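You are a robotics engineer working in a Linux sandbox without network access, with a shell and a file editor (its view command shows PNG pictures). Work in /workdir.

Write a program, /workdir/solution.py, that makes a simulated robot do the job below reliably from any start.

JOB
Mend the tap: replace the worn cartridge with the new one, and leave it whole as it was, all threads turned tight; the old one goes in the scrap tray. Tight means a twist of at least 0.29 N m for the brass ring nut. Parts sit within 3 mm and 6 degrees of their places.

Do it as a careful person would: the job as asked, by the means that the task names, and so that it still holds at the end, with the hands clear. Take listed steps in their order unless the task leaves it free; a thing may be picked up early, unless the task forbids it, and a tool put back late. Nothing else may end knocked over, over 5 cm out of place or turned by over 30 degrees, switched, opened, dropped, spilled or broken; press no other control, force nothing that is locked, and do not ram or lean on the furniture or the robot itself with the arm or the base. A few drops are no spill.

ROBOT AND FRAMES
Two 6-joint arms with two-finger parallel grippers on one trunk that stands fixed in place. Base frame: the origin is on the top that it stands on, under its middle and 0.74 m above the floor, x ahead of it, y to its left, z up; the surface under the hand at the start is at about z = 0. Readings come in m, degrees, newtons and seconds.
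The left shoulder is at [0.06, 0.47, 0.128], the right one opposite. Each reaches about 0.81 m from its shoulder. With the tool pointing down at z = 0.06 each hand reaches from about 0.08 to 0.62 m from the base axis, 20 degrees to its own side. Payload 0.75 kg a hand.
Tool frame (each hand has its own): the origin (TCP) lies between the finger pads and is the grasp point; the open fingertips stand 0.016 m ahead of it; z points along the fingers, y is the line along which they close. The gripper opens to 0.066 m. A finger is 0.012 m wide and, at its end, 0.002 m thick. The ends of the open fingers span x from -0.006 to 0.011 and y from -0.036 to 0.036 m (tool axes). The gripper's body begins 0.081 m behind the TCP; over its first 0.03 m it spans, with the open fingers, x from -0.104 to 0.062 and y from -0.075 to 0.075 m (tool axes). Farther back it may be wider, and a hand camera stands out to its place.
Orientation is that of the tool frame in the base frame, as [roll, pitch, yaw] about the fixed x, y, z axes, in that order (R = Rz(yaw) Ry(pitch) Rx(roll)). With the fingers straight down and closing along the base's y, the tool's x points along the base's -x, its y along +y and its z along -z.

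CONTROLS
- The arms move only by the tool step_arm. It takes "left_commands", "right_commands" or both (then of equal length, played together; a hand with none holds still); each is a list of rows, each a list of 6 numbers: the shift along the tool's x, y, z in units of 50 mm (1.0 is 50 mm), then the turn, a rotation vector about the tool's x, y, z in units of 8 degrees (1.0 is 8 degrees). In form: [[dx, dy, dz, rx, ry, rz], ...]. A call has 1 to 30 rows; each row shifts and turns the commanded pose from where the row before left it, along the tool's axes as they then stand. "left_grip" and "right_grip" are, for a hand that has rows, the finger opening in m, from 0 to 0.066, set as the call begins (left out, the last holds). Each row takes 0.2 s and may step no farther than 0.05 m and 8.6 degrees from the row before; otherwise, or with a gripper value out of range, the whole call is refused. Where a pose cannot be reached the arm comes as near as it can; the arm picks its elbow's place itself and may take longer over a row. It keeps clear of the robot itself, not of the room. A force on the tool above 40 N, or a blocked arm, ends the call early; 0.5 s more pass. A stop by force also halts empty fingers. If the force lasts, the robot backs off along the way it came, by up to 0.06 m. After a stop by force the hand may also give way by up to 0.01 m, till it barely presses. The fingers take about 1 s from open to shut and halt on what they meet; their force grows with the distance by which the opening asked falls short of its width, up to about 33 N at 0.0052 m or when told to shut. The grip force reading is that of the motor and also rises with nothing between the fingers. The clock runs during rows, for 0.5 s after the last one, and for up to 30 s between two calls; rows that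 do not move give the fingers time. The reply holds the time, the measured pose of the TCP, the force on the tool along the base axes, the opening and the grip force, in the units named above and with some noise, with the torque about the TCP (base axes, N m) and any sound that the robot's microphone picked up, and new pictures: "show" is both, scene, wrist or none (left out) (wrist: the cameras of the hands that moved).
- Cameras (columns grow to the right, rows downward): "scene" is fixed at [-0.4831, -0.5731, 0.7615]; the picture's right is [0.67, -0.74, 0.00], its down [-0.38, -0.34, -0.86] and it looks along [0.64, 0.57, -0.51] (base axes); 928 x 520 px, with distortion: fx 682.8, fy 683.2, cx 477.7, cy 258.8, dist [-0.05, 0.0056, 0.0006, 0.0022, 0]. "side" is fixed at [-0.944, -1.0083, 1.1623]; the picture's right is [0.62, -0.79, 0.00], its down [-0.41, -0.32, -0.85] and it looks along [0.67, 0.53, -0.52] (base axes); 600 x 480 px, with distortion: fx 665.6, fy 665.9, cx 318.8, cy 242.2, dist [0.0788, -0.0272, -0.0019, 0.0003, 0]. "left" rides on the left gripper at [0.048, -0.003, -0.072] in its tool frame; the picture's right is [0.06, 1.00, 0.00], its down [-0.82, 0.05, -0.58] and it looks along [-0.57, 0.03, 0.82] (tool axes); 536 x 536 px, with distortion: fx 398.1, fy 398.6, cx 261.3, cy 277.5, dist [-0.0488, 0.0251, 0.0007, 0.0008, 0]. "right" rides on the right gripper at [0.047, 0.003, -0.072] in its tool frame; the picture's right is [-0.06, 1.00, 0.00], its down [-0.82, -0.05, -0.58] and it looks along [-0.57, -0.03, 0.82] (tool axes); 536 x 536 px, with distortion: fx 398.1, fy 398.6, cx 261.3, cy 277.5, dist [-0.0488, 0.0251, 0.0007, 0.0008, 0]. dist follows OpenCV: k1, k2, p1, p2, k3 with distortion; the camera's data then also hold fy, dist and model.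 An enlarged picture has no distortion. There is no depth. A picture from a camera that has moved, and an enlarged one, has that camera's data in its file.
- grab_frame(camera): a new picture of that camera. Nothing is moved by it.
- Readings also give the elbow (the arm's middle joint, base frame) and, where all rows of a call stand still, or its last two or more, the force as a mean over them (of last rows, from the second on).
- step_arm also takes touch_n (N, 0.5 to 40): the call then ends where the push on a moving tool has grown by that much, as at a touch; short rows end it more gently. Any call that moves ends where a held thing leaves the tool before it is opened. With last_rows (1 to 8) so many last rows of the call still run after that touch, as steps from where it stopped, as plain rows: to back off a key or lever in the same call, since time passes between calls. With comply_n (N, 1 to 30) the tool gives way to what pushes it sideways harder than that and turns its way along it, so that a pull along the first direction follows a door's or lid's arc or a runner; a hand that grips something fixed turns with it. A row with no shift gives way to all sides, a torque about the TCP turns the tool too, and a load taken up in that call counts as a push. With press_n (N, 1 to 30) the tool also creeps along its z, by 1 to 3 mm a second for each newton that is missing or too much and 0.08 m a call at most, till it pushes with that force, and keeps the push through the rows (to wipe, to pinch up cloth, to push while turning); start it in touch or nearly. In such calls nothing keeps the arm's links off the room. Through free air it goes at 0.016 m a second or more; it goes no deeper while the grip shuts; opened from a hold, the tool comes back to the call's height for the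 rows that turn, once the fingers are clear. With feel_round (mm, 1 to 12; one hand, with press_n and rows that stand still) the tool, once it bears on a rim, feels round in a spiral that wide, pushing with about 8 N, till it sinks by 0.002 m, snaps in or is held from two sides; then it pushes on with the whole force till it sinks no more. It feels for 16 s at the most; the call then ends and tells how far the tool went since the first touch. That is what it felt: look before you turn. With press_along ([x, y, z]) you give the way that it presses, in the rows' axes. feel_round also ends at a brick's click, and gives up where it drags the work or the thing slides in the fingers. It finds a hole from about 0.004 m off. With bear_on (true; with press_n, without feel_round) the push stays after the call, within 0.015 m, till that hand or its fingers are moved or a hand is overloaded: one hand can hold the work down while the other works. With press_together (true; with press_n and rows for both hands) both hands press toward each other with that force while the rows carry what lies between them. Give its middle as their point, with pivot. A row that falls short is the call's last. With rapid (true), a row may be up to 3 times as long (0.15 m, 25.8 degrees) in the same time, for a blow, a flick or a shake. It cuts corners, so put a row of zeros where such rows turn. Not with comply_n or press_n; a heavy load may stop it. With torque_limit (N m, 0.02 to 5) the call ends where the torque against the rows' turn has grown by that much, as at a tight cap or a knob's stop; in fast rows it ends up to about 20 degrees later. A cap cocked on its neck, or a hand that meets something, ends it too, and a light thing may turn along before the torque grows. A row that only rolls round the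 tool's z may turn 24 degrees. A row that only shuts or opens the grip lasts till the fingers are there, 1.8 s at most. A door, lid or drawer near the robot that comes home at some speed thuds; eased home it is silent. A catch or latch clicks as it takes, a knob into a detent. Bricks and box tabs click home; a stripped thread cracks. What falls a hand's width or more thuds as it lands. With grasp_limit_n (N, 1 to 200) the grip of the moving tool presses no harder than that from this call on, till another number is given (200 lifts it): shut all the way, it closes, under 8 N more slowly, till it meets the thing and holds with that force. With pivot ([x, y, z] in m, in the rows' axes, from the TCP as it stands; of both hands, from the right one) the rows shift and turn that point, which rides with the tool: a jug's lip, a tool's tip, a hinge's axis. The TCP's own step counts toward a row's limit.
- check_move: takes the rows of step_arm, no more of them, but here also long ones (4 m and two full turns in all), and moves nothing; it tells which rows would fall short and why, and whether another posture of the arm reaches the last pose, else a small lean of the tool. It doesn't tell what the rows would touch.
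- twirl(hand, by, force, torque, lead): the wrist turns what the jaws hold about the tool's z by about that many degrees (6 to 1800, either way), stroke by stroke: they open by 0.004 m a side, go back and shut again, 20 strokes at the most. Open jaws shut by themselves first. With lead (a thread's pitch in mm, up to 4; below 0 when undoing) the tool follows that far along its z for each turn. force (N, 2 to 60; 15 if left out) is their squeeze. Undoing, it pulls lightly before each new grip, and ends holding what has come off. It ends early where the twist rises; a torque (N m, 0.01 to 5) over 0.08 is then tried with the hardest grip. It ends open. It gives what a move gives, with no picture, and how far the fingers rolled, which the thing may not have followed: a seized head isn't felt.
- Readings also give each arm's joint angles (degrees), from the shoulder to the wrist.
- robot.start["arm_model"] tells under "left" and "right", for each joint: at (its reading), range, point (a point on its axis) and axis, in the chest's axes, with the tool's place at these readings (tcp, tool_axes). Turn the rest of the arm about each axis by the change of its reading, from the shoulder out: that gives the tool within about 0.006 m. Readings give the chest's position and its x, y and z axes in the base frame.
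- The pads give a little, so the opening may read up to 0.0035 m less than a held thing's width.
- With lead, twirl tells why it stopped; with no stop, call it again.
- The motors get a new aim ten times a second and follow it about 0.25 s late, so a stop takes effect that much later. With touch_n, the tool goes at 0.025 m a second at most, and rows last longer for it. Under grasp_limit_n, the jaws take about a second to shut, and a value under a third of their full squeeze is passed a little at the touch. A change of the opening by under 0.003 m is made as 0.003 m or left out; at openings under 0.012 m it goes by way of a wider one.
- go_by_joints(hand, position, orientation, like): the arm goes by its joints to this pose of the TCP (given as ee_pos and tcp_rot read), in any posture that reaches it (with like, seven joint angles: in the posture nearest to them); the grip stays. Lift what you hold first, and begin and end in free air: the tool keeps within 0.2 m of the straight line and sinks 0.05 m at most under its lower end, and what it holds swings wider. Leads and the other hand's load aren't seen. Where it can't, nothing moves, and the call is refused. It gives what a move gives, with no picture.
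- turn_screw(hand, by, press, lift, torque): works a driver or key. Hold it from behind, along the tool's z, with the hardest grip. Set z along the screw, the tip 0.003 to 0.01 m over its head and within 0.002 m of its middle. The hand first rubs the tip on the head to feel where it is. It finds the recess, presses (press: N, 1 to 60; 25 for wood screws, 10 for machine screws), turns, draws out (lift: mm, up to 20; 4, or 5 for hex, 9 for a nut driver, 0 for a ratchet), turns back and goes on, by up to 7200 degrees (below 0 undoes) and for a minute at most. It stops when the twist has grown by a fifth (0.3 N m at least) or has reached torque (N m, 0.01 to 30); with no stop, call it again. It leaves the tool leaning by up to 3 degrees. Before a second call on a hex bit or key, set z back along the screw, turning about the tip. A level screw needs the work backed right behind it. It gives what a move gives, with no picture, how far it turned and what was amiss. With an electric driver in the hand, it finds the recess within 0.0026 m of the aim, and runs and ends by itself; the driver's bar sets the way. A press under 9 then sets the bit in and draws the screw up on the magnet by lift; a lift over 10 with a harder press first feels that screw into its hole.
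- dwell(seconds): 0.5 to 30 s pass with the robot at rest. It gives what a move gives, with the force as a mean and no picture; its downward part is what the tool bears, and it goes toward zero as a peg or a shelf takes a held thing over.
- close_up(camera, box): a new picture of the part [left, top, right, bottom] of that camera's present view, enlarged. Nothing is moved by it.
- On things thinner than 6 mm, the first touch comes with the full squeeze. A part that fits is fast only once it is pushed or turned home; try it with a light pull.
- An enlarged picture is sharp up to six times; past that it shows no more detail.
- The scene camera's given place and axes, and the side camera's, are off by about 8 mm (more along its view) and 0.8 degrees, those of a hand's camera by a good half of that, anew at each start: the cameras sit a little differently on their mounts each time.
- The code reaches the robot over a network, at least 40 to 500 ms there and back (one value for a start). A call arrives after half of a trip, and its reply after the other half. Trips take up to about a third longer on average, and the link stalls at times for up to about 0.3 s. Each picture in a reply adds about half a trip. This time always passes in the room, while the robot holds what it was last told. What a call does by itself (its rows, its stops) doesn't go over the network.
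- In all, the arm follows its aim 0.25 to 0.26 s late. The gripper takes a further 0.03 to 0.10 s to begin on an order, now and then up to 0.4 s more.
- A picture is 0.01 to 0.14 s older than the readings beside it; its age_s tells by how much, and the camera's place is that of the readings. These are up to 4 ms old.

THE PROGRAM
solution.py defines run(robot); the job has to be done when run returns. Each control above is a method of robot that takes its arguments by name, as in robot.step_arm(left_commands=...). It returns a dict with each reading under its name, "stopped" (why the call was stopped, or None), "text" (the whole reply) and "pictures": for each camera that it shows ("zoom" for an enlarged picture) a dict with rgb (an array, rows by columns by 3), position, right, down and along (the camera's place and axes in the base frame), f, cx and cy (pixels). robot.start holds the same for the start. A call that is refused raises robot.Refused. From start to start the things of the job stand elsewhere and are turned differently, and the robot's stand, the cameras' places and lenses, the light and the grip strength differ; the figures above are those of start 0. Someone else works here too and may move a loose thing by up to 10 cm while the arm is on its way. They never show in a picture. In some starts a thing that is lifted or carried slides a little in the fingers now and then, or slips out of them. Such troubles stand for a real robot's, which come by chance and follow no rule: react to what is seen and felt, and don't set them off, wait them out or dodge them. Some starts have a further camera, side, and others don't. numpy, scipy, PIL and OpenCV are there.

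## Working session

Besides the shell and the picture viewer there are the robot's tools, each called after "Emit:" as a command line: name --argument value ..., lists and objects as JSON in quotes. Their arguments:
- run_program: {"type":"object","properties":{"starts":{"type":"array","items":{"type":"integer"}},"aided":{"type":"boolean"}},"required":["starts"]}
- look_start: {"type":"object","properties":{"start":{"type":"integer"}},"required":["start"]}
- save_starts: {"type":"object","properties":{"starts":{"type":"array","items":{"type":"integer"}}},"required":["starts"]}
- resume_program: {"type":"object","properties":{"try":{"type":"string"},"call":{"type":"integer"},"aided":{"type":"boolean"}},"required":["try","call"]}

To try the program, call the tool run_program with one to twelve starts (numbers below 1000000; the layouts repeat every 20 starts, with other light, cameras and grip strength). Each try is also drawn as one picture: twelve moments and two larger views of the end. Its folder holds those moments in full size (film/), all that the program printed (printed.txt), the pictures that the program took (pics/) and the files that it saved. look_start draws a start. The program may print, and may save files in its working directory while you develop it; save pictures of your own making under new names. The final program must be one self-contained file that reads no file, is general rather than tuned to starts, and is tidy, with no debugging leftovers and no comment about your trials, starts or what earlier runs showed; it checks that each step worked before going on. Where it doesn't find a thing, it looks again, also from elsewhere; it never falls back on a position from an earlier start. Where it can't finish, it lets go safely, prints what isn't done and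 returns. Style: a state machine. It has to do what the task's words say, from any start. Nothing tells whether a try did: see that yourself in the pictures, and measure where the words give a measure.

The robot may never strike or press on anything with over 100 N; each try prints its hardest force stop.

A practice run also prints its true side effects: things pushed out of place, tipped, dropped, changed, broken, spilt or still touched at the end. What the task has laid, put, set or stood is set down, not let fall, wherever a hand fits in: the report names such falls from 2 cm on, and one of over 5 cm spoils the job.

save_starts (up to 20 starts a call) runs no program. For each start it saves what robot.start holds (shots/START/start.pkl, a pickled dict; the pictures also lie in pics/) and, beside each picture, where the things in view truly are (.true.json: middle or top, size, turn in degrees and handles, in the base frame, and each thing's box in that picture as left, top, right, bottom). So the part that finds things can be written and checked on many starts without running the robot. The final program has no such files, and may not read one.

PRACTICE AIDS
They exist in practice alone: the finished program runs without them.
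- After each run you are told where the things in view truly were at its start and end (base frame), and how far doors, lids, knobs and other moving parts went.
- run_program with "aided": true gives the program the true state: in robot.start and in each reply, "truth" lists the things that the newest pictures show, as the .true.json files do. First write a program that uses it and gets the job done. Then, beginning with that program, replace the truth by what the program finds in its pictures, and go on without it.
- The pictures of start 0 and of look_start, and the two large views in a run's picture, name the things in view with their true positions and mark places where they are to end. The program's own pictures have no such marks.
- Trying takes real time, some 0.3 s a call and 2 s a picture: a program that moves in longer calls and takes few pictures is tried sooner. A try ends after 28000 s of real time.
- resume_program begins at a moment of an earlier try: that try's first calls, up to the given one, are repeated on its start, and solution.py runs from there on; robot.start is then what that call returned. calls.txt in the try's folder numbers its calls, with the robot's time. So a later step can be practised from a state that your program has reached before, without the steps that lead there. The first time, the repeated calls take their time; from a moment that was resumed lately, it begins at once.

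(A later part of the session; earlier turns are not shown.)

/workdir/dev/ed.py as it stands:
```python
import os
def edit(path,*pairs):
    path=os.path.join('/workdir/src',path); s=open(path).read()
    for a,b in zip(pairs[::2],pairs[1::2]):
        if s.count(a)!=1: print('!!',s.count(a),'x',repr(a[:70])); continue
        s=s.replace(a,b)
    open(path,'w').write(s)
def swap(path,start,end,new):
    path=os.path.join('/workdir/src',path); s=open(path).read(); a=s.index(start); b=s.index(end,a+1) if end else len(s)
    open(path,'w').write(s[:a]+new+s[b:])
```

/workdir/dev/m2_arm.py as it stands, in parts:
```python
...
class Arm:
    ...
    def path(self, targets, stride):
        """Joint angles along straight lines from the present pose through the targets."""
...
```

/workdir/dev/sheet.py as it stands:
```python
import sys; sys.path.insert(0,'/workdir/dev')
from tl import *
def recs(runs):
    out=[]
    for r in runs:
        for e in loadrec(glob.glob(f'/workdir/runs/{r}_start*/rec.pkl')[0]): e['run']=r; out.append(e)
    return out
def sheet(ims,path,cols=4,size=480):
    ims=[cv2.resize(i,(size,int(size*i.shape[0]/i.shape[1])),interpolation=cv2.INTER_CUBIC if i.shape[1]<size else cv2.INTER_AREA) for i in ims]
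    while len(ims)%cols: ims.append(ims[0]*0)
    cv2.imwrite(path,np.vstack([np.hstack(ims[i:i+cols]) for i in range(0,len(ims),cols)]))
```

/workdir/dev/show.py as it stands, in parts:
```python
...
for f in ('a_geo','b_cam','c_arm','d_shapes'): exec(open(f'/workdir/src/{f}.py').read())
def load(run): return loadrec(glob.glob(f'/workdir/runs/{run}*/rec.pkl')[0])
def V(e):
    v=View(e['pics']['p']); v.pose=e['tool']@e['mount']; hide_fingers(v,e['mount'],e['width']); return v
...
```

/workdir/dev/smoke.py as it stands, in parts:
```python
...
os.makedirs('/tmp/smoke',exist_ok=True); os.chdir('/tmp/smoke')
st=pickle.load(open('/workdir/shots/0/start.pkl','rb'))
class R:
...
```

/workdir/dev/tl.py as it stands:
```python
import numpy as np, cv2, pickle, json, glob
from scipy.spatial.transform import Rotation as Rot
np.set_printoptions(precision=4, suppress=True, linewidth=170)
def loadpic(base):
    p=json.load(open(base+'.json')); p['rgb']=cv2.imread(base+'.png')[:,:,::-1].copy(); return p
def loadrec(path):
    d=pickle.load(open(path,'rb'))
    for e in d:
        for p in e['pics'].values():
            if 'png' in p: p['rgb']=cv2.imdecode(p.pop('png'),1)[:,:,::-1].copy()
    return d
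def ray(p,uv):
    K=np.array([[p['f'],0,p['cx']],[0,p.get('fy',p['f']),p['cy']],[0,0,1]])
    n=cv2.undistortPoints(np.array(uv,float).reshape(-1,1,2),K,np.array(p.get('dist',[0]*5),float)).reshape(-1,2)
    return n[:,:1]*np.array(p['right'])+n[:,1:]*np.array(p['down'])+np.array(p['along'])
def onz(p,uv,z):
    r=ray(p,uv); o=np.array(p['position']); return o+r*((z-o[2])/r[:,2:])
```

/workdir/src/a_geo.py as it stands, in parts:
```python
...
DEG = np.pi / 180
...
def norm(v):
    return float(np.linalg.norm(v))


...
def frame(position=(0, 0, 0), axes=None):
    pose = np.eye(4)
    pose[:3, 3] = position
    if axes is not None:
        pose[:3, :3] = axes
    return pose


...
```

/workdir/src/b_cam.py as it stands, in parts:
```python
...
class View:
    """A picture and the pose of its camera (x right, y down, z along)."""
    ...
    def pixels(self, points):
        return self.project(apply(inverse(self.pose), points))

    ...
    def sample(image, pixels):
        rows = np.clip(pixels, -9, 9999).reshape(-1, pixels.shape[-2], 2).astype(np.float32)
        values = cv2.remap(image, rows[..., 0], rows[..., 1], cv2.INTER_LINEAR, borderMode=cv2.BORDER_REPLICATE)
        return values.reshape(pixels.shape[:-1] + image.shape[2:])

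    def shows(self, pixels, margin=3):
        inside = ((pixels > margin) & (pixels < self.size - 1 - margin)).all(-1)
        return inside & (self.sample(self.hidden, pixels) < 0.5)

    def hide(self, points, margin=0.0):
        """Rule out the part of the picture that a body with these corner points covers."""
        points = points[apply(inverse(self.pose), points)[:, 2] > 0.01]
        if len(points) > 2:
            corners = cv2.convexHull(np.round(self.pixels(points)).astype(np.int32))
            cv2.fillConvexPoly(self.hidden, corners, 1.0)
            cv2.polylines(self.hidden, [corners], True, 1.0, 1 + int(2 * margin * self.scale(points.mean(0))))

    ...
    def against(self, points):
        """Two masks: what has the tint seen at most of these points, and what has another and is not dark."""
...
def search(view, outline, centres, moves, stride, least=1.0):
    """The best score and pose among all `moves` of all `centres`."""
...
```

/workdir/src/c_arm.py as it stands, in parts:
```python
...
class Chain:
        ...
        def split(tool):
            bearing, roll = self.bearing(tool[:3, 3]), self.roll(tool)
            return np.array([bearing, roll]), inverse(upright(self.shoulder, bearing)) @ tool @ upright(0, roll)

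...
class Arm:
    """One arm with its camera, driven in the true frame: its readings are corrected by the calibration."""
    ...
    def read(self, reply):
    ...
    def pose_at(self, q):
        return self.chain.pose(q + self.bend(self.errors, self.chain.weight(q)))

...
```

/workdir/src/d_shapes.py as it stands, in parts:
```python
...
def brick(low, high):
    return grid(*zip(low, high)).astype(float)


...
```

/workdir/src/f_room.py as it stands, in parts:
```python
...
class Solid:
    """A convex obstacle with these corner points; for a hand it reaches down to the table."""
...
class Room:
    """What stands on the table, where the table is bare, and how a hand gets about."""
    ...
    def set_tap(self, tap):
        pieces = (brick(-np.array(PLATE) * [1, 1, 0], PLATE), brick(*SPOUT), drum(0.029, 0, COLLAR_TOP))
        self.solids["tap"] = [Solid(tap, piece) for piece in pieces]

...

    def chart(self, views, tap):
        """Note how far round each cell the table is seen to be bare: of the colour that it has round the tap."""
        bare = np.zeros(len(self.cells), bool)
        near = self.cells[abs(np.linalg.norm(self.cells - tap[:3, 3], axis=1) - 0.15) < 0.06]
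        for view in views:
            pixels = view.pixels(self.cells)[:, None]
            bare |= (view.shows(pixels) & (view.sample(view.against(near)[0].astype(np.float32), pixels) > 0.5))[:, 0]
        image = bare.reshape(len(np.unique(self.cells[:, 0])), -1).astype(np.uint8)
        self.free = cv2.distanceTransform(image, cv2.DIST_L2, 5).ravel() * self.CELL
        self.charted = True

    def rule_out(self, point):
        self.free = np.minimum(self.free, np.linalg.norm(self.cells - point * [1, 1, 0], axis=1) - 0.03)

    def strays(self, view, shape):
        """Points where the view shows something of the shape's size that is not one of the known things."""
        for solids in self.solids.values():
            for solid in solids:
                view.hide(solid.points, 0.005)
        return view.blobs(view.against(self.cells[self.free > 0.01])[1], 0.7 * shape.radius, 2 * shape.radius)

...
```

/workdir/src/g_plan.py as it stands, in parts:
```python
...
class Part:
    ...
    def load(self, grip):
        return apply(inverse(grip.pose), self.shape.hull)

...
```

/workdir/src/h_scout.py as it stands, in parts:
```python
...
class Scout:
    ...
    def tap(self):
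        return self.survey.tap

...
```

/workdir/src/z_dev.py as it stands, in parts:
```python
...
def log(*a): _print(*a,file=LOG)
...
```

```bash
cd /workdir; sed -n '/== take_off worn/,$p' runs/028_start10/log.txt | cut -c1-175 | grep -v "^    fit" | head -150
```

```text
== take_off worn cartridge t463 cpu22
    travel left [ 16.1   0.  187.9] tilt[ 3.  -0.3] hd-90 t475
    settle [  0.2   0.2 157.4] tilt[0.3 0.1] hd-90 miss [ 0.2  0.2 -0.6]
    settle [ -0.5   0.1 137.7] tilt[-0.1  0.1] hd-90 miss [-0.5  0.1 -0.3]
    grip 0 -> 22.6 32.9
      step [  0.2   1.1 142.7] tilt[-0.1  0.7] hd-90 load -0.0 F -11.4 w22.6
      step [  0.3   1.1 150.7] tilt[-0.1  0.6] hd-90 load -8.4 F -12.6 w22.6
      step [  0.4  -0.1 162.1] tilt[-0.1  0.2] hd-90 load -9.6 F -9.6 w22.6
      step [  0.5  -0.9 174.3] tilt[-0.  -0.7] hd-90 load -6.6 F -4.0 w22.6
    push to 168.8 (25,) left -5.5 [  0.5  -0.9 174.3] tilt[-0.  -0.7] hd-90 F -4.0 held [  0.4  -1.7 118.5] tilt[0.  0.7] hd90
      step [  0.5   0.4 176.1] tilt[0.  0.2] hd-90 load 0.0 F -3.2 w22.6
      step [  0.1   0.2 176.7] tilt[-0.3  0.2] hd-90 load 0.0 F -1.9 w22.6
    held#49 0.74  d [-1.2 -0.   0.5] [ 0.  -1.1  0. ] tilt 1 [([0.07, 0.15, 0.163], 0.126, -90.0, 0)]
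== lay_down worn cartridge t492 cpu23
  PLACE left [169.9 -59.8  56.4] lean 1 (x+0.02 y+0.00) tilt 0 cpu23
    travel left [  98.1 -208.2  105.9] tilt[-0.6  0.3] hd-60 t497
    held#50 0.71  d [-1.3  0.   0.6] [-0.  -1.2 -0.1] tilt 1 [([0.168, -0.059, 0.087], 0.049, -61.0, 0)]
    settle [  95.4 -207.6   71.2] tilt[-0.5  1.1] hd-60 miss [-0.2  0.   0.8]
      step [  95.2 -207.5   70.4] tilt[-0.6  1.2] hd-60 load 0.0 F -0.2 w22.6
      step [  95.2 -207.5   70.3] tilt[-0.6  1.2] hd-61 load 0.0 F 0.1 w22.6
      step [  95.2 -207.8   69.9] tilt[-0.7  1.1] hd-60 load 1.0 F 1.6 w22.6
      step [  95.6 -207.6   69.6] tilt[-0.4  1.1] hd-60 load 2.0 F 0.7 w22.6
      step [  95.4 -207.6   68.7] tilt[-0.6  1.2] hd-60 load 3.0 F 1.6 w22.6
      step [  95.4 -207.7   68.4] tilt[-0.6  1.2] hd-60 load 1.9 F 1.2 w22.6
      step [  95.3 -207.7   68.1] tilt[-0.6  1.2] hd-60 load 2.9 F 1.2 w22.6
      step [  95.3 -208.2   67.7] tilt[-0.6  1. ] hd-60 load 3.0 F 1.7 w22.6
    push to 36.4 (3,) left 31.3 [  95.3 -208.2   67.7] tilt[-0.6  1. ] hd-60 F 1.7 held [  95.4 -208.4   11.3] tilt[-0.  0.] hd120
TROUBLE lay_down: the worn cartridge does not meet the table where it should t509
== recover worn cartridge t509 cpu24
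    grip 0 -> 22.6 33.3
== lay_down worn cartridge t513 cpu24
  PLACE left [300.2 -40.2  56.4] lean 1 (x+0.02 y-0.00) tilt 0 cpu24
    travel left [ 223.6 -189.8  107.7] tilt[ 1.1 -1.6] hd134 t520
    held#51 0.59 SLID d [-2.6 -0.   1.3] [ 0.  -2.1 -0.1] tilt 0 [([0.293, -0.041, 0.088], 0.05, 134.0, 1)]
== lay_down worn cartridge t520 cpu24
  PLACE left [310.7  -0.   57.2] lean 2 (x+0.04 y+0.00) tilt 0 cpu25
    travel left [ 237.4 -151.    97.4] tilt[1.8 0.1] hd180 t523
    held#52 0.68  d [0.  0.2 0.2] [-0.1  0.4 -0.2] tilt 0 [([0.307, -0.001, 0.078], 0.04, 179.0, 1)]
    settle [ 238.7 -148.7   71.8] tilt[ 1.5 -0.1] hd179 miss [ 1.6 -0.1  0.4]
      step [ 238.9 -147.8   69.8] tilt[1.9 0.1] hd179 load 0.0 F 0.6 w22.6
      step [ 237.4 -148.2   68.6] tilt[1.6 0.1] hd179 load 0.0 F 2.5 w22.6
      step [ 237.  -147.6   64.6] tilt[1.4 0.4] hd179 load 1.9 F 2.3 w22.6
      step [ 236.9 -147.8   63.7] tilt[1.4 0.4] hd179 load 1.7 F 1.6 w22.6
      step [ 237.3 -148.1   62.3] tilt[1.5 0.1] hd179 load 1.0 F 1.1 w22.6
      step [ 236.8 -147.6   58. ] tilt[1.5 0.1] hd180 load 0.5 F 1.5 w22.6
      step [ 236.6 -147.6   56.9] tilt[1.6 0.1] hd180 load 0.9 F 2.7 w22.6
      step [ 237.2 -148.4   56.8] tilt[1.6 0. ] hd179 load 2.1 F 3.8 w22.6
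    push to 37.4 (3,) left 19.4 [ 237.2 -148.4   56.8] tilt[1.6 0. ] hd179 F 3.8 held [ 236.1 -148.5   -0.6] tilt[0.1 0.1] hd-0
    grip 45 -> 44.5 0.0
== find worn cartridge t540 cpu25
TROUBLE find: no clear way for the left hand t540
== recover worn cartridge t540 cpu26
    grip 66 -> 65.5 0.1
== find worn cartridge t545 cpu26
TROUBLE find: no clear way for the left hand t545
== recover worn cartridge t545 cpu26
    grip 66 -> 65.5 0.1
== find worn cartridge t550 cpu26
TROUBLE find: no clear way for the left hand t550
== recover worn cartridge t550 cpu27
    grip 66 -> 65.5 0.1
== find worn cartridge t555 cpu27
    travel left [227.9 318.1 328. ] tilt[ 1.2 -0.8] hd-1 t561
    travel left [229.7 321.3 328.1] tilt[-0.2 -0.5] hd-0 t563
    travel left [193.4 200.2 330. ] tilt[0.5 0.2] hd-30 t565
    travel left [110.  112.3 327.6] tilt[-0.   0.9] hd-61 t567
    travel left [-12.4  84.  327.2] tilt[0.3 0.3] hd-90 t570
    travel left [231.  320.4 330.9] tilt[ 0.6 -1.3] hd-0 t573
    travel right [ 224.9 -618.9  331.4] tilt[0.4 0.2] hd-0 t575
    travel right [ 190.9 -498.8  330.2] tilt[ 0.1 -0.3] hd29 t577
    travel right [ 104.3 -406.3  324.4] tilt[-0.3 -0.8] hd60 t579
    travel right [ -15.8 -377.7  326.7] tilt[ 0.3 -0.6] hd90 t582
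    travel right [ 223.7 -619.5  328.7] tilt[0.4 0.7] hd-0 t586
    strays#60 []
    strays#59 [array([335.5,  53.3])]
    strays#58 []
    strays#57 []
    strays#56 [array([ -76.2, -251.1])]
    strays#55 []
    strays#54 [array([158.8, 205. ])]
    strays#53 []
    travel right [-129.1 -429.4  238.9] tilt[ 1.1 -1. ] hd122 t591
    strays#61 []
    travel right [ 223.2 -618.2  330.7] tilt[0.1 0.6] hd-0 t596
    travel left [ 73.2  94.3 240.8] tilt[0.5 0.4] hd-70 t600
    strays#62 [array([ 548.1, -308.6])]
    travel left [-40.5  29.  279. ] tilt[0.3 0.6] hd-33 t603
    travel left [ -2.7  51.  283.3] tilt[0.2 0. ] hd-88 t606
    travel left [ 40.1  30.1 280.8] tilt[ 0.  -0.3] hd-143 t609
  MADE OUT [63, 64, 65] 118 0.50 [ 72.8 150.8 121.5] tilt 16 cpu 3 [([0.307, 0.001, 0.038], 0)]
== pick_up worn cartridge t609 cpu31
  WAY left grip 126 lean 10 (x+0.17 y+0.06) from tilt 16 cpu32
    travel left [  1.8  24.2 206.5] tilt[ -0.4 -10. ] hd106 t618
    part#66 0.42 d [-0.5  1.7 -1.8] [  0.    0.  -14.2] at [-0.1 -5.1 83.7] tilt[ 2.8 15.5] hd-179 tilt 16 [([0.307, 0.001, 0.038], 0.0, 180.0, 0)]
    settle [  9.4  21.  185.4] tilt[-3.7 -9.9] hd91 miss [ 4.2  0.6 -0.4]
    part#67 0.36 d [ 0.3  0.2 -0.8] [-0.  -0.  -0.9] at [ 0.3 -4.9 82.9] tilt[ 3.  15.5] hd-180 tilt 16 [([0.307, 0.001, 0.038], 0.0, 180.0, 0)]
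    settle [  6.5  21.4 184.4] tilt[-3.6 -9.7] hd90 miss [ 0.5  0.8 -0.7]
    FORGET [ 1.   2.7  2.6 -0.7 -4.3  1.1] [ 83.5 -16.5 117.4   4.6  70.5 175.3]
    settle [  5.6  17.2 155.9] tilt[-3.6 -9.4] hd90 miss [ 1.2  1.2 -2.2]
    settle [  3.9  11.4 138.8] tilt[ -3.4 -10.2] hd90 miss [ 0.6 -1.3  0.3]
    grip 0 -> 0.0 25.2
TROUBLE pick_up: the fingers do not have the worn cartridge t656
== recover worn cartridge t656 cpu32
    grip 22 -> 21.8 0.1
    FORGET [ 0.2 -2.7 -4.4 -0.2  6.3  0.1] [ 82.6 -15.9 117.2   4.8  69.9 175.4]
== find worn cartridge t660 cpu32
    travel left [  3.5  46.4 244.3] tilt[ 0.2 -1. ] hd-87 t667
    strays#68 [array([ -84.1, -261.2]), array([-210.2, -514.9]), array([ 531.3, -479.4]), array([-228.8, -590.6]), array([ 220. , -547.8])]
    travel left [230.4 323.5 329.5] tilt[-0.3 -1.2] hd0 t672
    travel left [229.5 323.8 329. ] tilt[-0.  -0.6] hd-0 t673
    travel left [194.6 204.5 331.2] tilt[ 0.5 -0.1] hd-30 t676
    travel left [104.7 112.7 331.3] tilt[ 0.3 -0.1] hd-60 t678
    travel left [-15.6  84.4 331.4] tilt[ 0.7 -0.4] hd-91 t680
    travel left [227.9 325.4 330.3] tilt[-0.5 -0.9] hd-1 t684
    travel right [ 223.4 -619.2  329. ] tilt[-0.3  0.3] hd-0 t685
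    travel right [ 190.1 -498.8  331.4] tilt[ 0.9 -0.3] hd30 t688
    travel right [ 103.6 -409.8  326.1] tilt[-0.1 -0.7] hd60 t690
    travel right [ -14.3 -378.8  326.4] tilt[ 0.1 -0.5] hd90 t692
    travel right [ 230.6 -618.3  331.6] tilt[0.5 0.7] hd-0 t696
    strays#76 []
    strays#75 [array([335.8,  52.8])]
    strays#74 []
    strays#73 []
    strays#72 [array([-299.8, -737. ])]
    strays#71 []
    strays#70 [array([158.7, 203.8])]
    strays#69 []
    travel right [-346.6 -858.9  230.9] tilt[1.7 0.6] hd-144 t706
    strays#77 []
    travel right [ 218.7 -617.4  333.4] tilt[ 1.  -0.3] hd-0 t716
    travel left [ 68.8  94.4 241. ] tilt[ 1.  -0.6] hd-70 t720
    strays#78 [array([ 194.1, -547.8])]
    travel left [-45.3  28.3 282.5] tilt[0.5 0. ] hd-33 t722
    travel left [ -1.9  51.6 282.1] tilt[0.1 0. ] hd-88 t725
    travel left [ 40.7  29.9 280.1] tilt[ 0. -0.] hd-143 t728
  MADE OUT [79, 80, 81] 118 0.48 [ 71.9 148.1 118. ] tilt 13 cpu 3 [([0.307, 0.001, 0.038], 0)]
    travel left [230.  324.  326.5] tilt[-1.  -1.1] hd-1 t737
    travel right [  81.2 -371.5  162.7] tilt[ 0.6 -0.6] hd133 t742
    travel right [  38.5 -381.2  163.4] tilt[ 0.3 -0. ] hd77 t745
    travel right [   1.5 -351.   160.6] tilt[ 0.1 -0.5] hd22 t748
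  MADE OUT [82, 83, 84] 46 0.33 [  83.3 -154.    24. ] tilt 90 cpu 2 [([0.307, 0.001, 0.038], 0)]
    travel right [ 221.4 -617.1  333.5] tilt[0.9 0.6] hd0 t756
    travel left [-43.7  27.1 251.7] tilt[ 1.2 -0.4] hd-33 t761
    travel left [ -1.5  51.3 250.9] tilt[ 0.1 -0.3] hd-88 t764
    travel left [ 41.3  30.  246.6] tilt[ 0.1 -0.1] hd-143 t766
  MADE OUT [85, 86, 87] 46 0.30 [ 71.8 148.3 105. ] tilt 0 cpu 2 [([0.307, 0.001, 0.038], 0)]
    travel left [-88.8 -27.3 178.5] tilt[ 0.2 -0.1] hd-15 t774
    travel left [-37.8   8.8 178.1] tilt[-0.  -0.3] hd-94 t777
    travel left [  7.5 -55.5 180.1] tilt[0.  0.3] hd160 t781
  MADE OUT [88, 89, 90] 46 0.28 [ 78.6 128.8  66. ] tilt 0 cpu 2 [([0.307, 0.001, 0.038], 0)]
```

View /workdir/runs/028_start10/film.png

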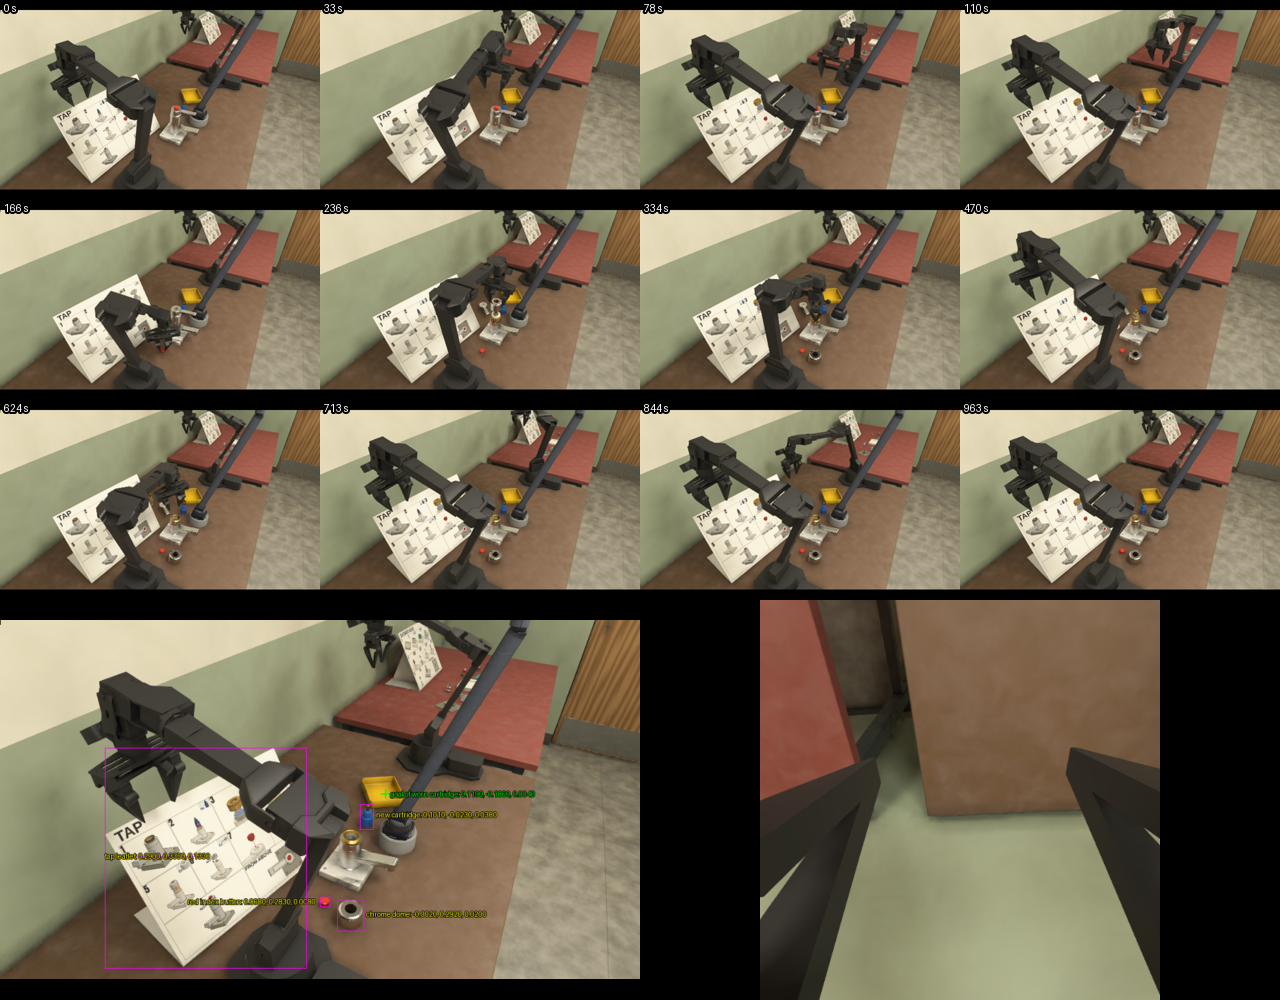

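```bash
cd /workdir; grep -B6 -A3 "stopped in row 12" runs/028_start10/log.txt | cut -c1-150 | head -14; cat > /tmp/t.py <<'E'
import pickle,glob,numpy as np,cv2,sys
sys.path.insert(0,'/workdir/dev')
from sheet import sheet
ims=[]
for f in sorted(glob.glob('/workdir/runs/02[68]*/room.pkl')):
    d=pickle.load(open(f,'rb')); n=len(np.unique(d['cells'][:,0])); im=np.clip(d['free'].reshape(n,-1)*3000,0,255)
    im=np.where(im>0,80+im*.6,0).astype(np.uint8); im=cv2.cvtColor(cv2.resize(im[::-1,::-1],None,fx=3,fy=3,interpolation=0),cv2.COLOR_GRAY2BGR)
    for name,S in d['solids'].items():
        for P in S:
            uv=np.c_[(0.8-P[:,1])*300,(0.7-P[:,0])*300].astype(np.int32); cv2.polylines(im,[cv2.convexHull(uv)],True,(0,0,255),1)
    cv2.putText(im,f.split('/')[3],(5,295),0,.6,(0,255,255),1); ims.append(im)
ims+= [ims[0]*0]*(-len(ims)%4)
cv2.imwrite('/tmp/a.png',np.vstack([np.hstack(ims[i:i+4]) for i in range(0,len(ims),4)]))
E
python3 /tmp/t.py; python3 - <<'E'
import cv2,numpy as np
ims=[cv2.resize(cv2.imread(f'/workdir/shots/{k}/pics/000_scene.png'),(464,260)) for k in range(20)]
for k,i in enumerate(ims): cv2.putText(i,str(k),(5,25),0,.8,(0,255,255),2)
cv2.imwrite('/tmp/b.png',np.vstack([np.hstack(ims[i:i+4]) for i in range(0,20,4)]))
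E
```

```text
    strays#118 [array([  469.2, -1120.3]), array([ 151.6, -955.7])]
    travel left [342.7  66.7 236. ] tilt[0.  0.1] hd-84 t943
    strays#119 [array([292.3, -58. ])]
    travel left [231.7 324.3 328.6] tilt[-0.5 -0.5] hd-0 t948
    travel right [ 315.  -354.2  241. ] tilt[0.7 0. ] hd39 t952
    strays#120 [array([ 455.4, -361.4]), array([ 477.4, -336.8]), array([ 476.8, -294.6]), array([ 505.7, -278.7]), array([ 503.9, -209.4]), array([ 4
    ! t955 stopped in row 12 (right hand): the force on the tool passed its limit at 40 N (the readings are from after the stop); the commanded pose i
    FORGET [ 12.  -11.4  15.1  -0.7  -1.8  58.6] [ 25.9  23.1  57.8   1.9  99.6 -59.2]
TROUBLE find: the right arm was stopped: stopped in row 12 (right hand): the force on the tool passed its limit at 40 N (the readings are from after t
== recover worn cartridge t955 cpu56
    grip 66 -> 65.9 0.1
== give_up worn cartridge t959 cpu56
```

View /tmp/a.png

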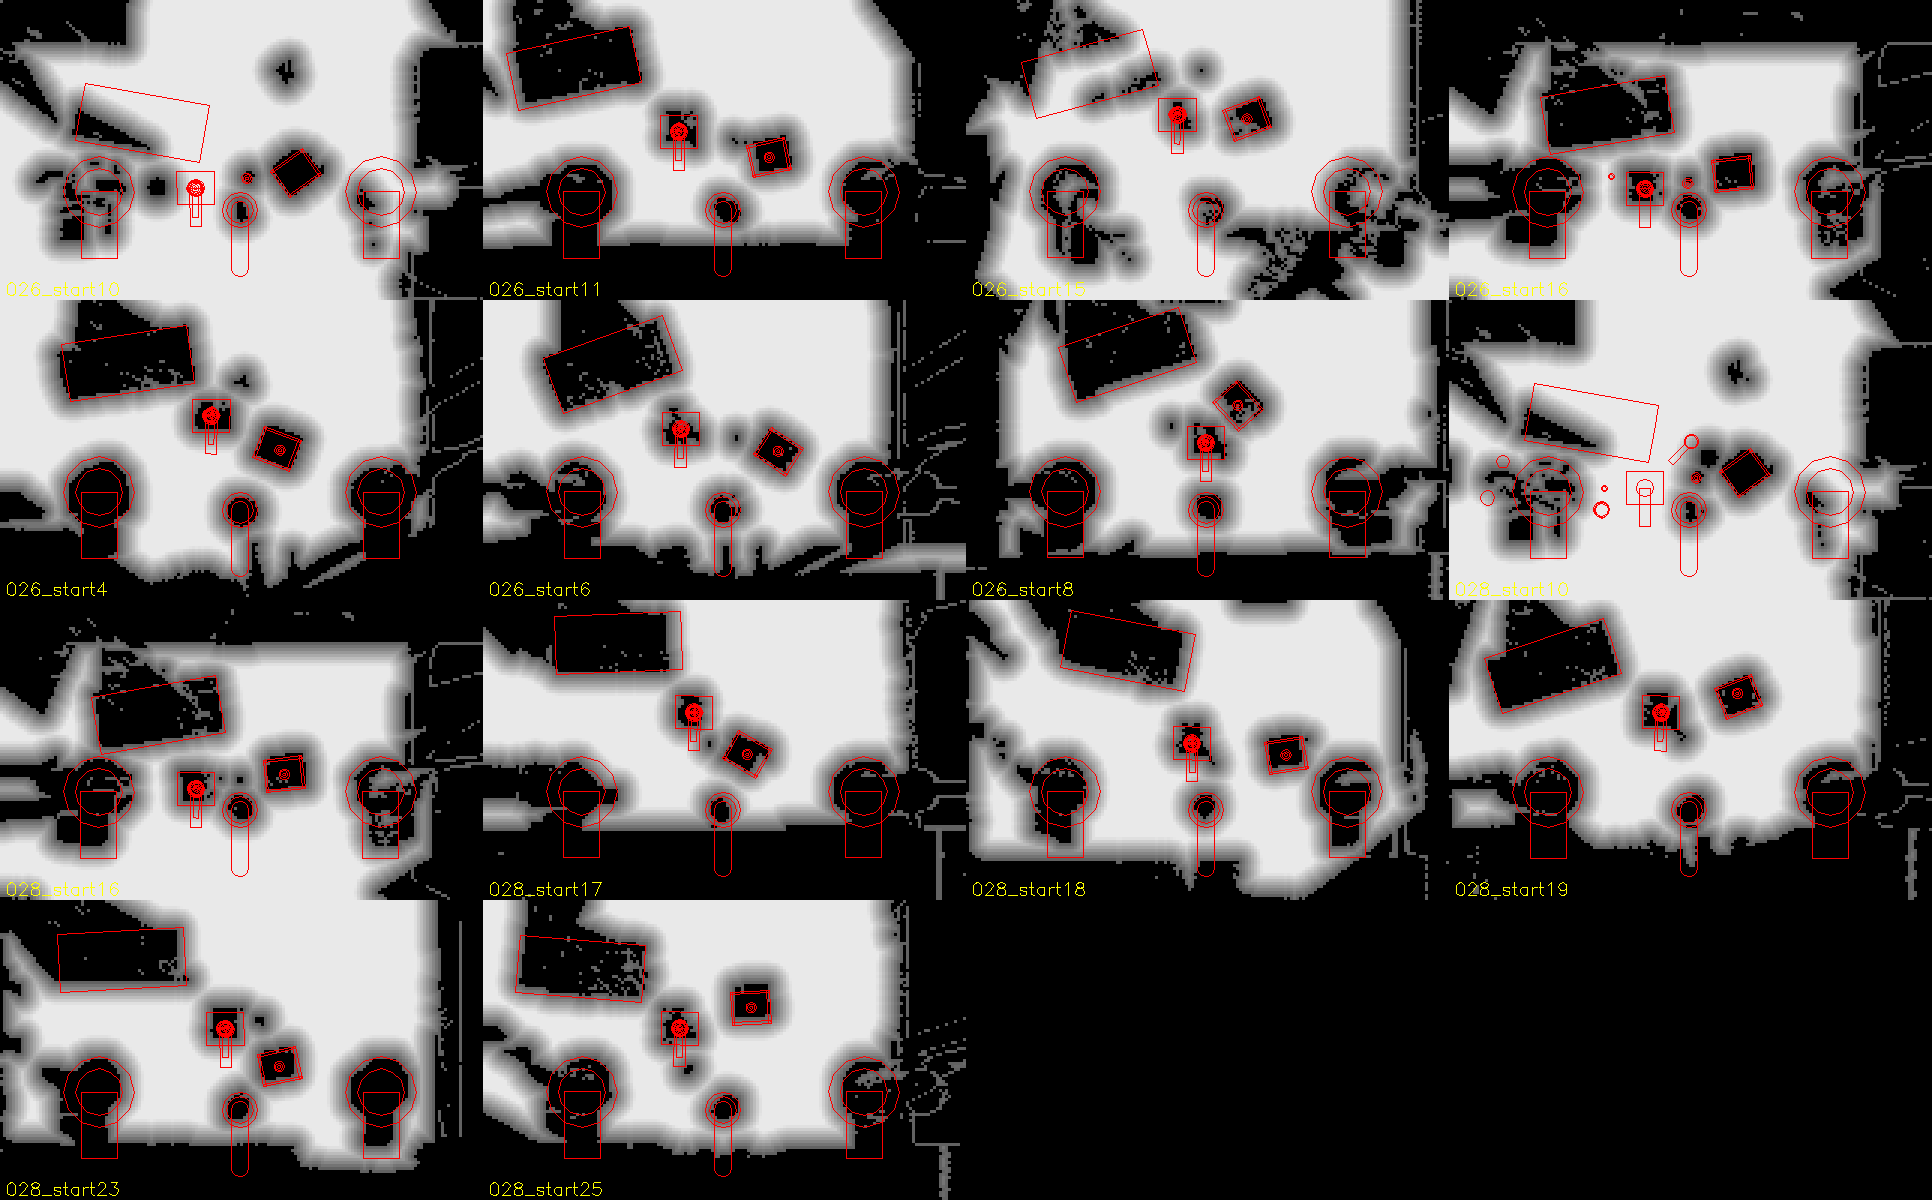

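View /tmp/b.png

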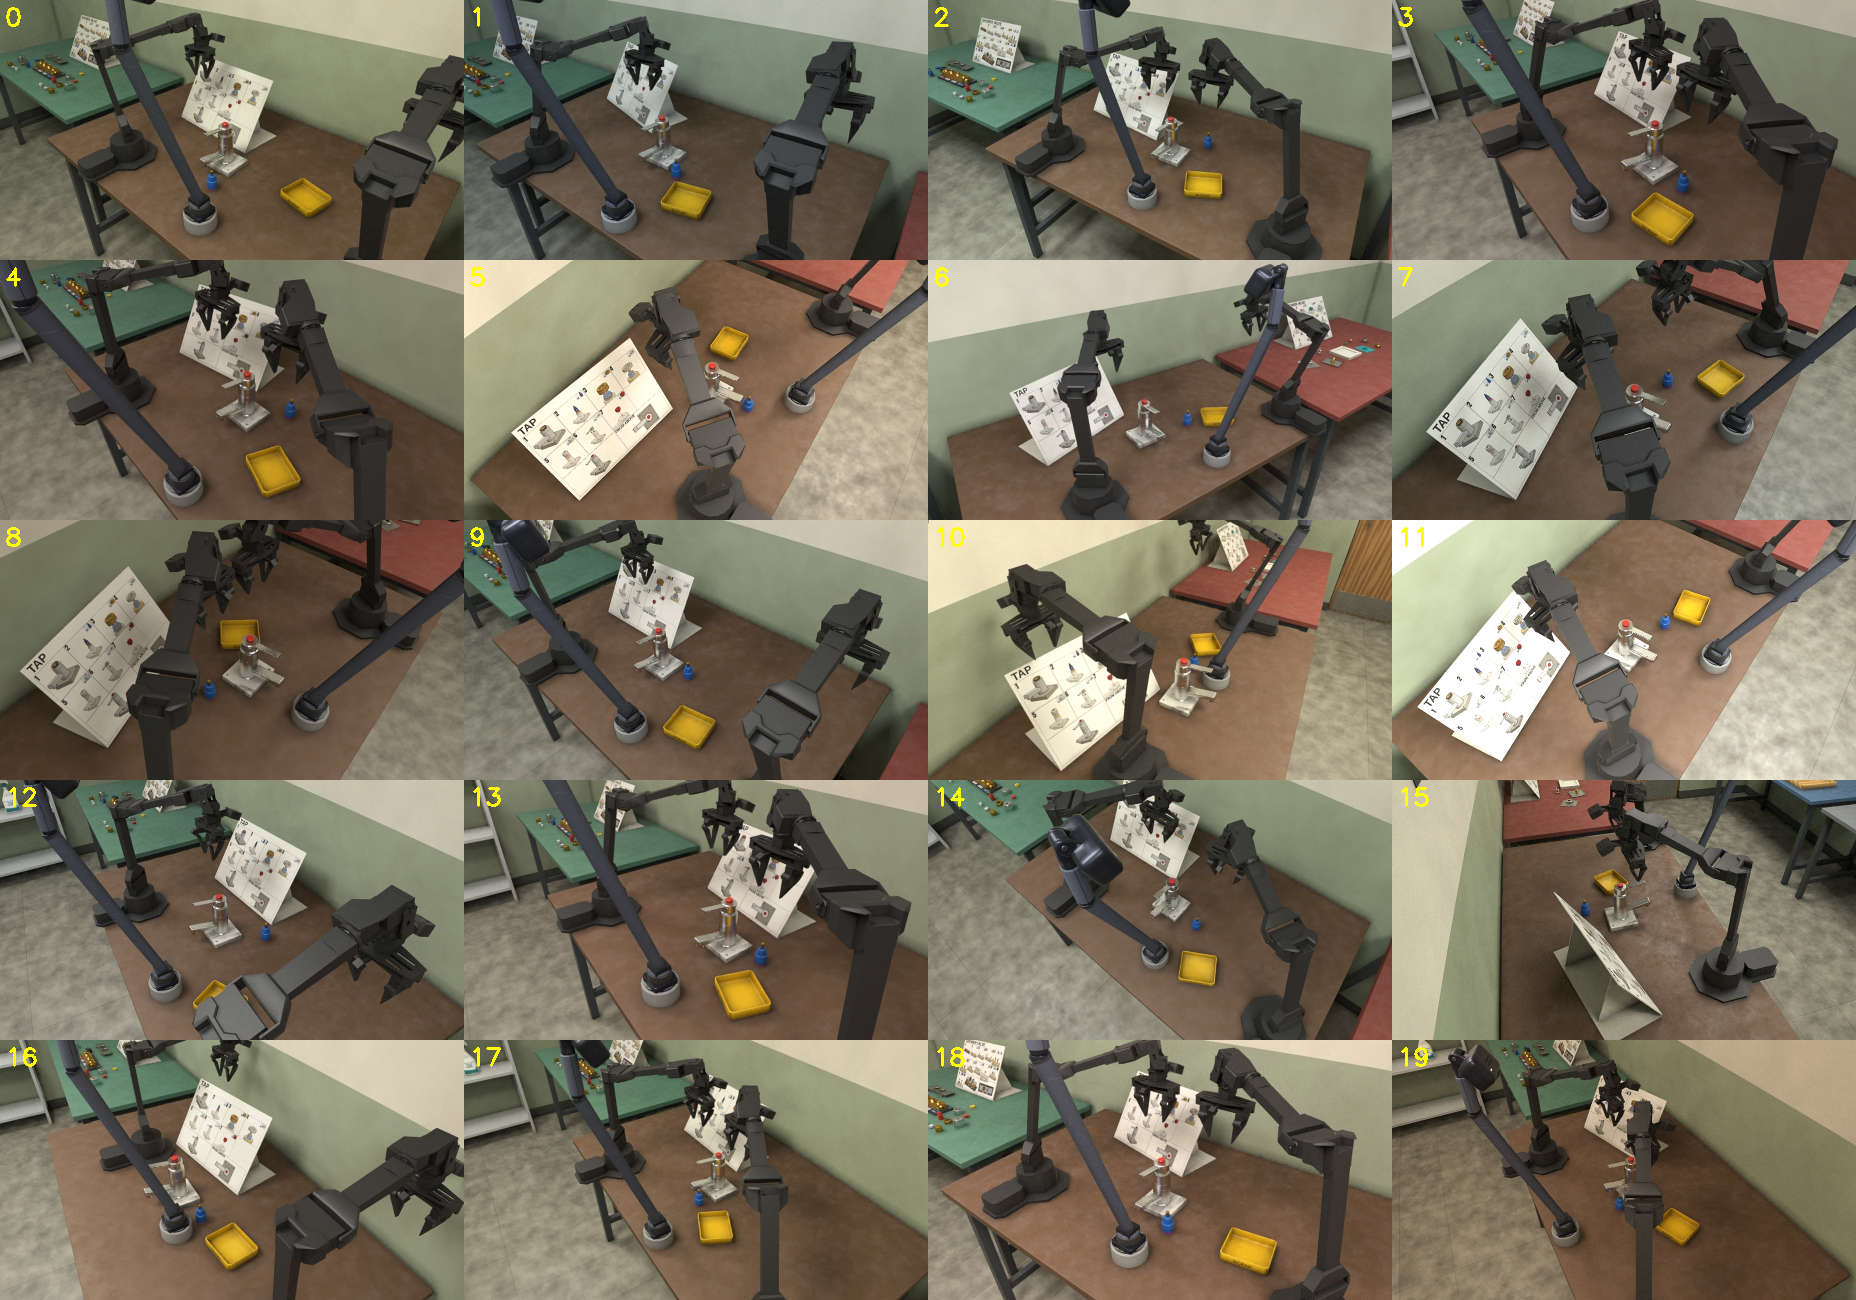

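```bash
cd /workdir; PYTHONPATH=/workdir/dev python3 - <<'E'
from ed import *
swap('f_room.py','    def chart(self, views, tap):','    def rule_out(self, point):','''    def mask(self, view):
        """Rule out the parts of a picture that known things cover."""
        for name, solids in self.solids.items():
            for solid in solids if name != "wall" else ():
                view.hide(solid.points, 0.005)

    def chart(self, views, tap):
        """Note how far round each cell the table is bare: most views show it in the tint that it has round the tap.

        Whatever lies beyond the table's far edge is taken for a wall.
        """
        votes = np.zeros(len(self.cells))
        near = self.cells[abs(np.linalg.norm(self.cells - tap[:3, 3], axis=1) - 0.18) < 0.09]
        for view in views:
            self.mask(view)
            pixels, (alike, other) = view.pixels(self.cells)[:, None], view.against(near)
            votes += (view.shows(pixels) * view.sample(alike - 0.9 * other.astype(np.float32), pixels))[:, 0]
        rows = np.unique(self.cells[:, 0])
        free = cv2.distanceTransform((votes > 0.05).reshape(len(rows), -1).astype(np.uint8), cv2.DIST_L2, 5) * self.CELL
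        edge = max([0.45, *(rows[(free > 0.035).sum(1) > 10] + 0.03)])
        self.solids["wall"] = [Solid(frame(), brick((edge, -2, 0), (2, 2, 2)))]
        self.free, self.charted = free.ravel(), True

''')
edit('f_room.py','''        for solids in self.solids.values():
            for solid in solids:
                view.hide(solid.points, 0.005)
        return view.blobs''','''        self.mask(view)
        return view.blobs''')
E
ls runs/028_start10/pics | head -8; cat > dev/tchart.py <<'E'
import sys,re; sys.path.insert(0,'/workdir/dev')
from show import *
from tl import loadpic
exec(open('/workdir/src/f_room.py').read())
ims=[]
for run in sorted(sum((glob.glob('/workdir/runs/'+a+'*') for a in sys.argv[1:]),[])):
    R=pickle.load(open(run+'/rec.pkl','rb')); d=pickle.load(open(run+'/room.pkl','rb'))
    st=pickle.load(open('/workdir/shots/0/start.pkl','rb')); rob=type('R',(),dict(start=st)); arms=[Arm(rob,h) for h in ('left','right')]
    room=Room(arms); tap=[e['tap'] for e in R if e['tap'] is not None][-1]; room.set_tap(tap); room.solids['leaflet']=[Solid(frame(),d['solids']['leaflet'][0])]
    m=re.search(r'errors \[array\(\[(.*?)\]\), array\(\[(.*?)\]',open(run+'/log.txt').read())
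    for a,s in zip(arms,m.groups()): a.errors=np.array(eval('['+s+']'))*DEG
    views=[View(loadpic(f[:-4])) for f in sorted(glob.glob(run+'/pics/*.png'))[:6] if ('scene' in f or 'side' in f) and '/000' not in f][:2]
    for e in R[:8]:
        p=e['pics']['p']; p['rgb']=cv2.imdecode(p['png'],1)[:,:,::-1].copy(); v=V(e); v.pose=arms[e['hand']=='right'].pose_at(e['q'])@e['mount']; views.append(v)
    room.chart(views,tap); n=100; im=np.clip(room.free.reshape(n,-1)*3000,0,255)
    im=np.where(im>0,80+im*.6,0).astype(np.uint8); im=cv2.cvtColor(cv2.resize(im[::-1,::-1],None,fx=3,fy=3,interpolation=0),cv2.COLOR_GRAY2BGR)
    for name,S in room.solids.items():
        for P in S:
            P=P.points; uv=np.c_[(0.8-P[:,1])*300,(0.7-P[:,0])*300].astype(np.int32); cv2.polylines(im,[cv2.convexHull(uv)],True,(0,0,255),1)
    cv2.putText(im,run.split('/')[3]+' %d'%len(views),(5,295),0,.6,(0,255,255),1); ims.append(im)
ims+= [ims[0]*0]*(-len(ims)%4)
cv2.imwrite('/tmp/a.png',np.vstack([np.hstack(ims[i:i+4]) for i in range(0,len(ims),4)]))
E
python3 dev/tchart.py 026 028
```

```text
000_left.json
000_left.png
000_right.json
000_right.png
000_scene.json
000_scene.png
000_side.json
000_side.png
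```

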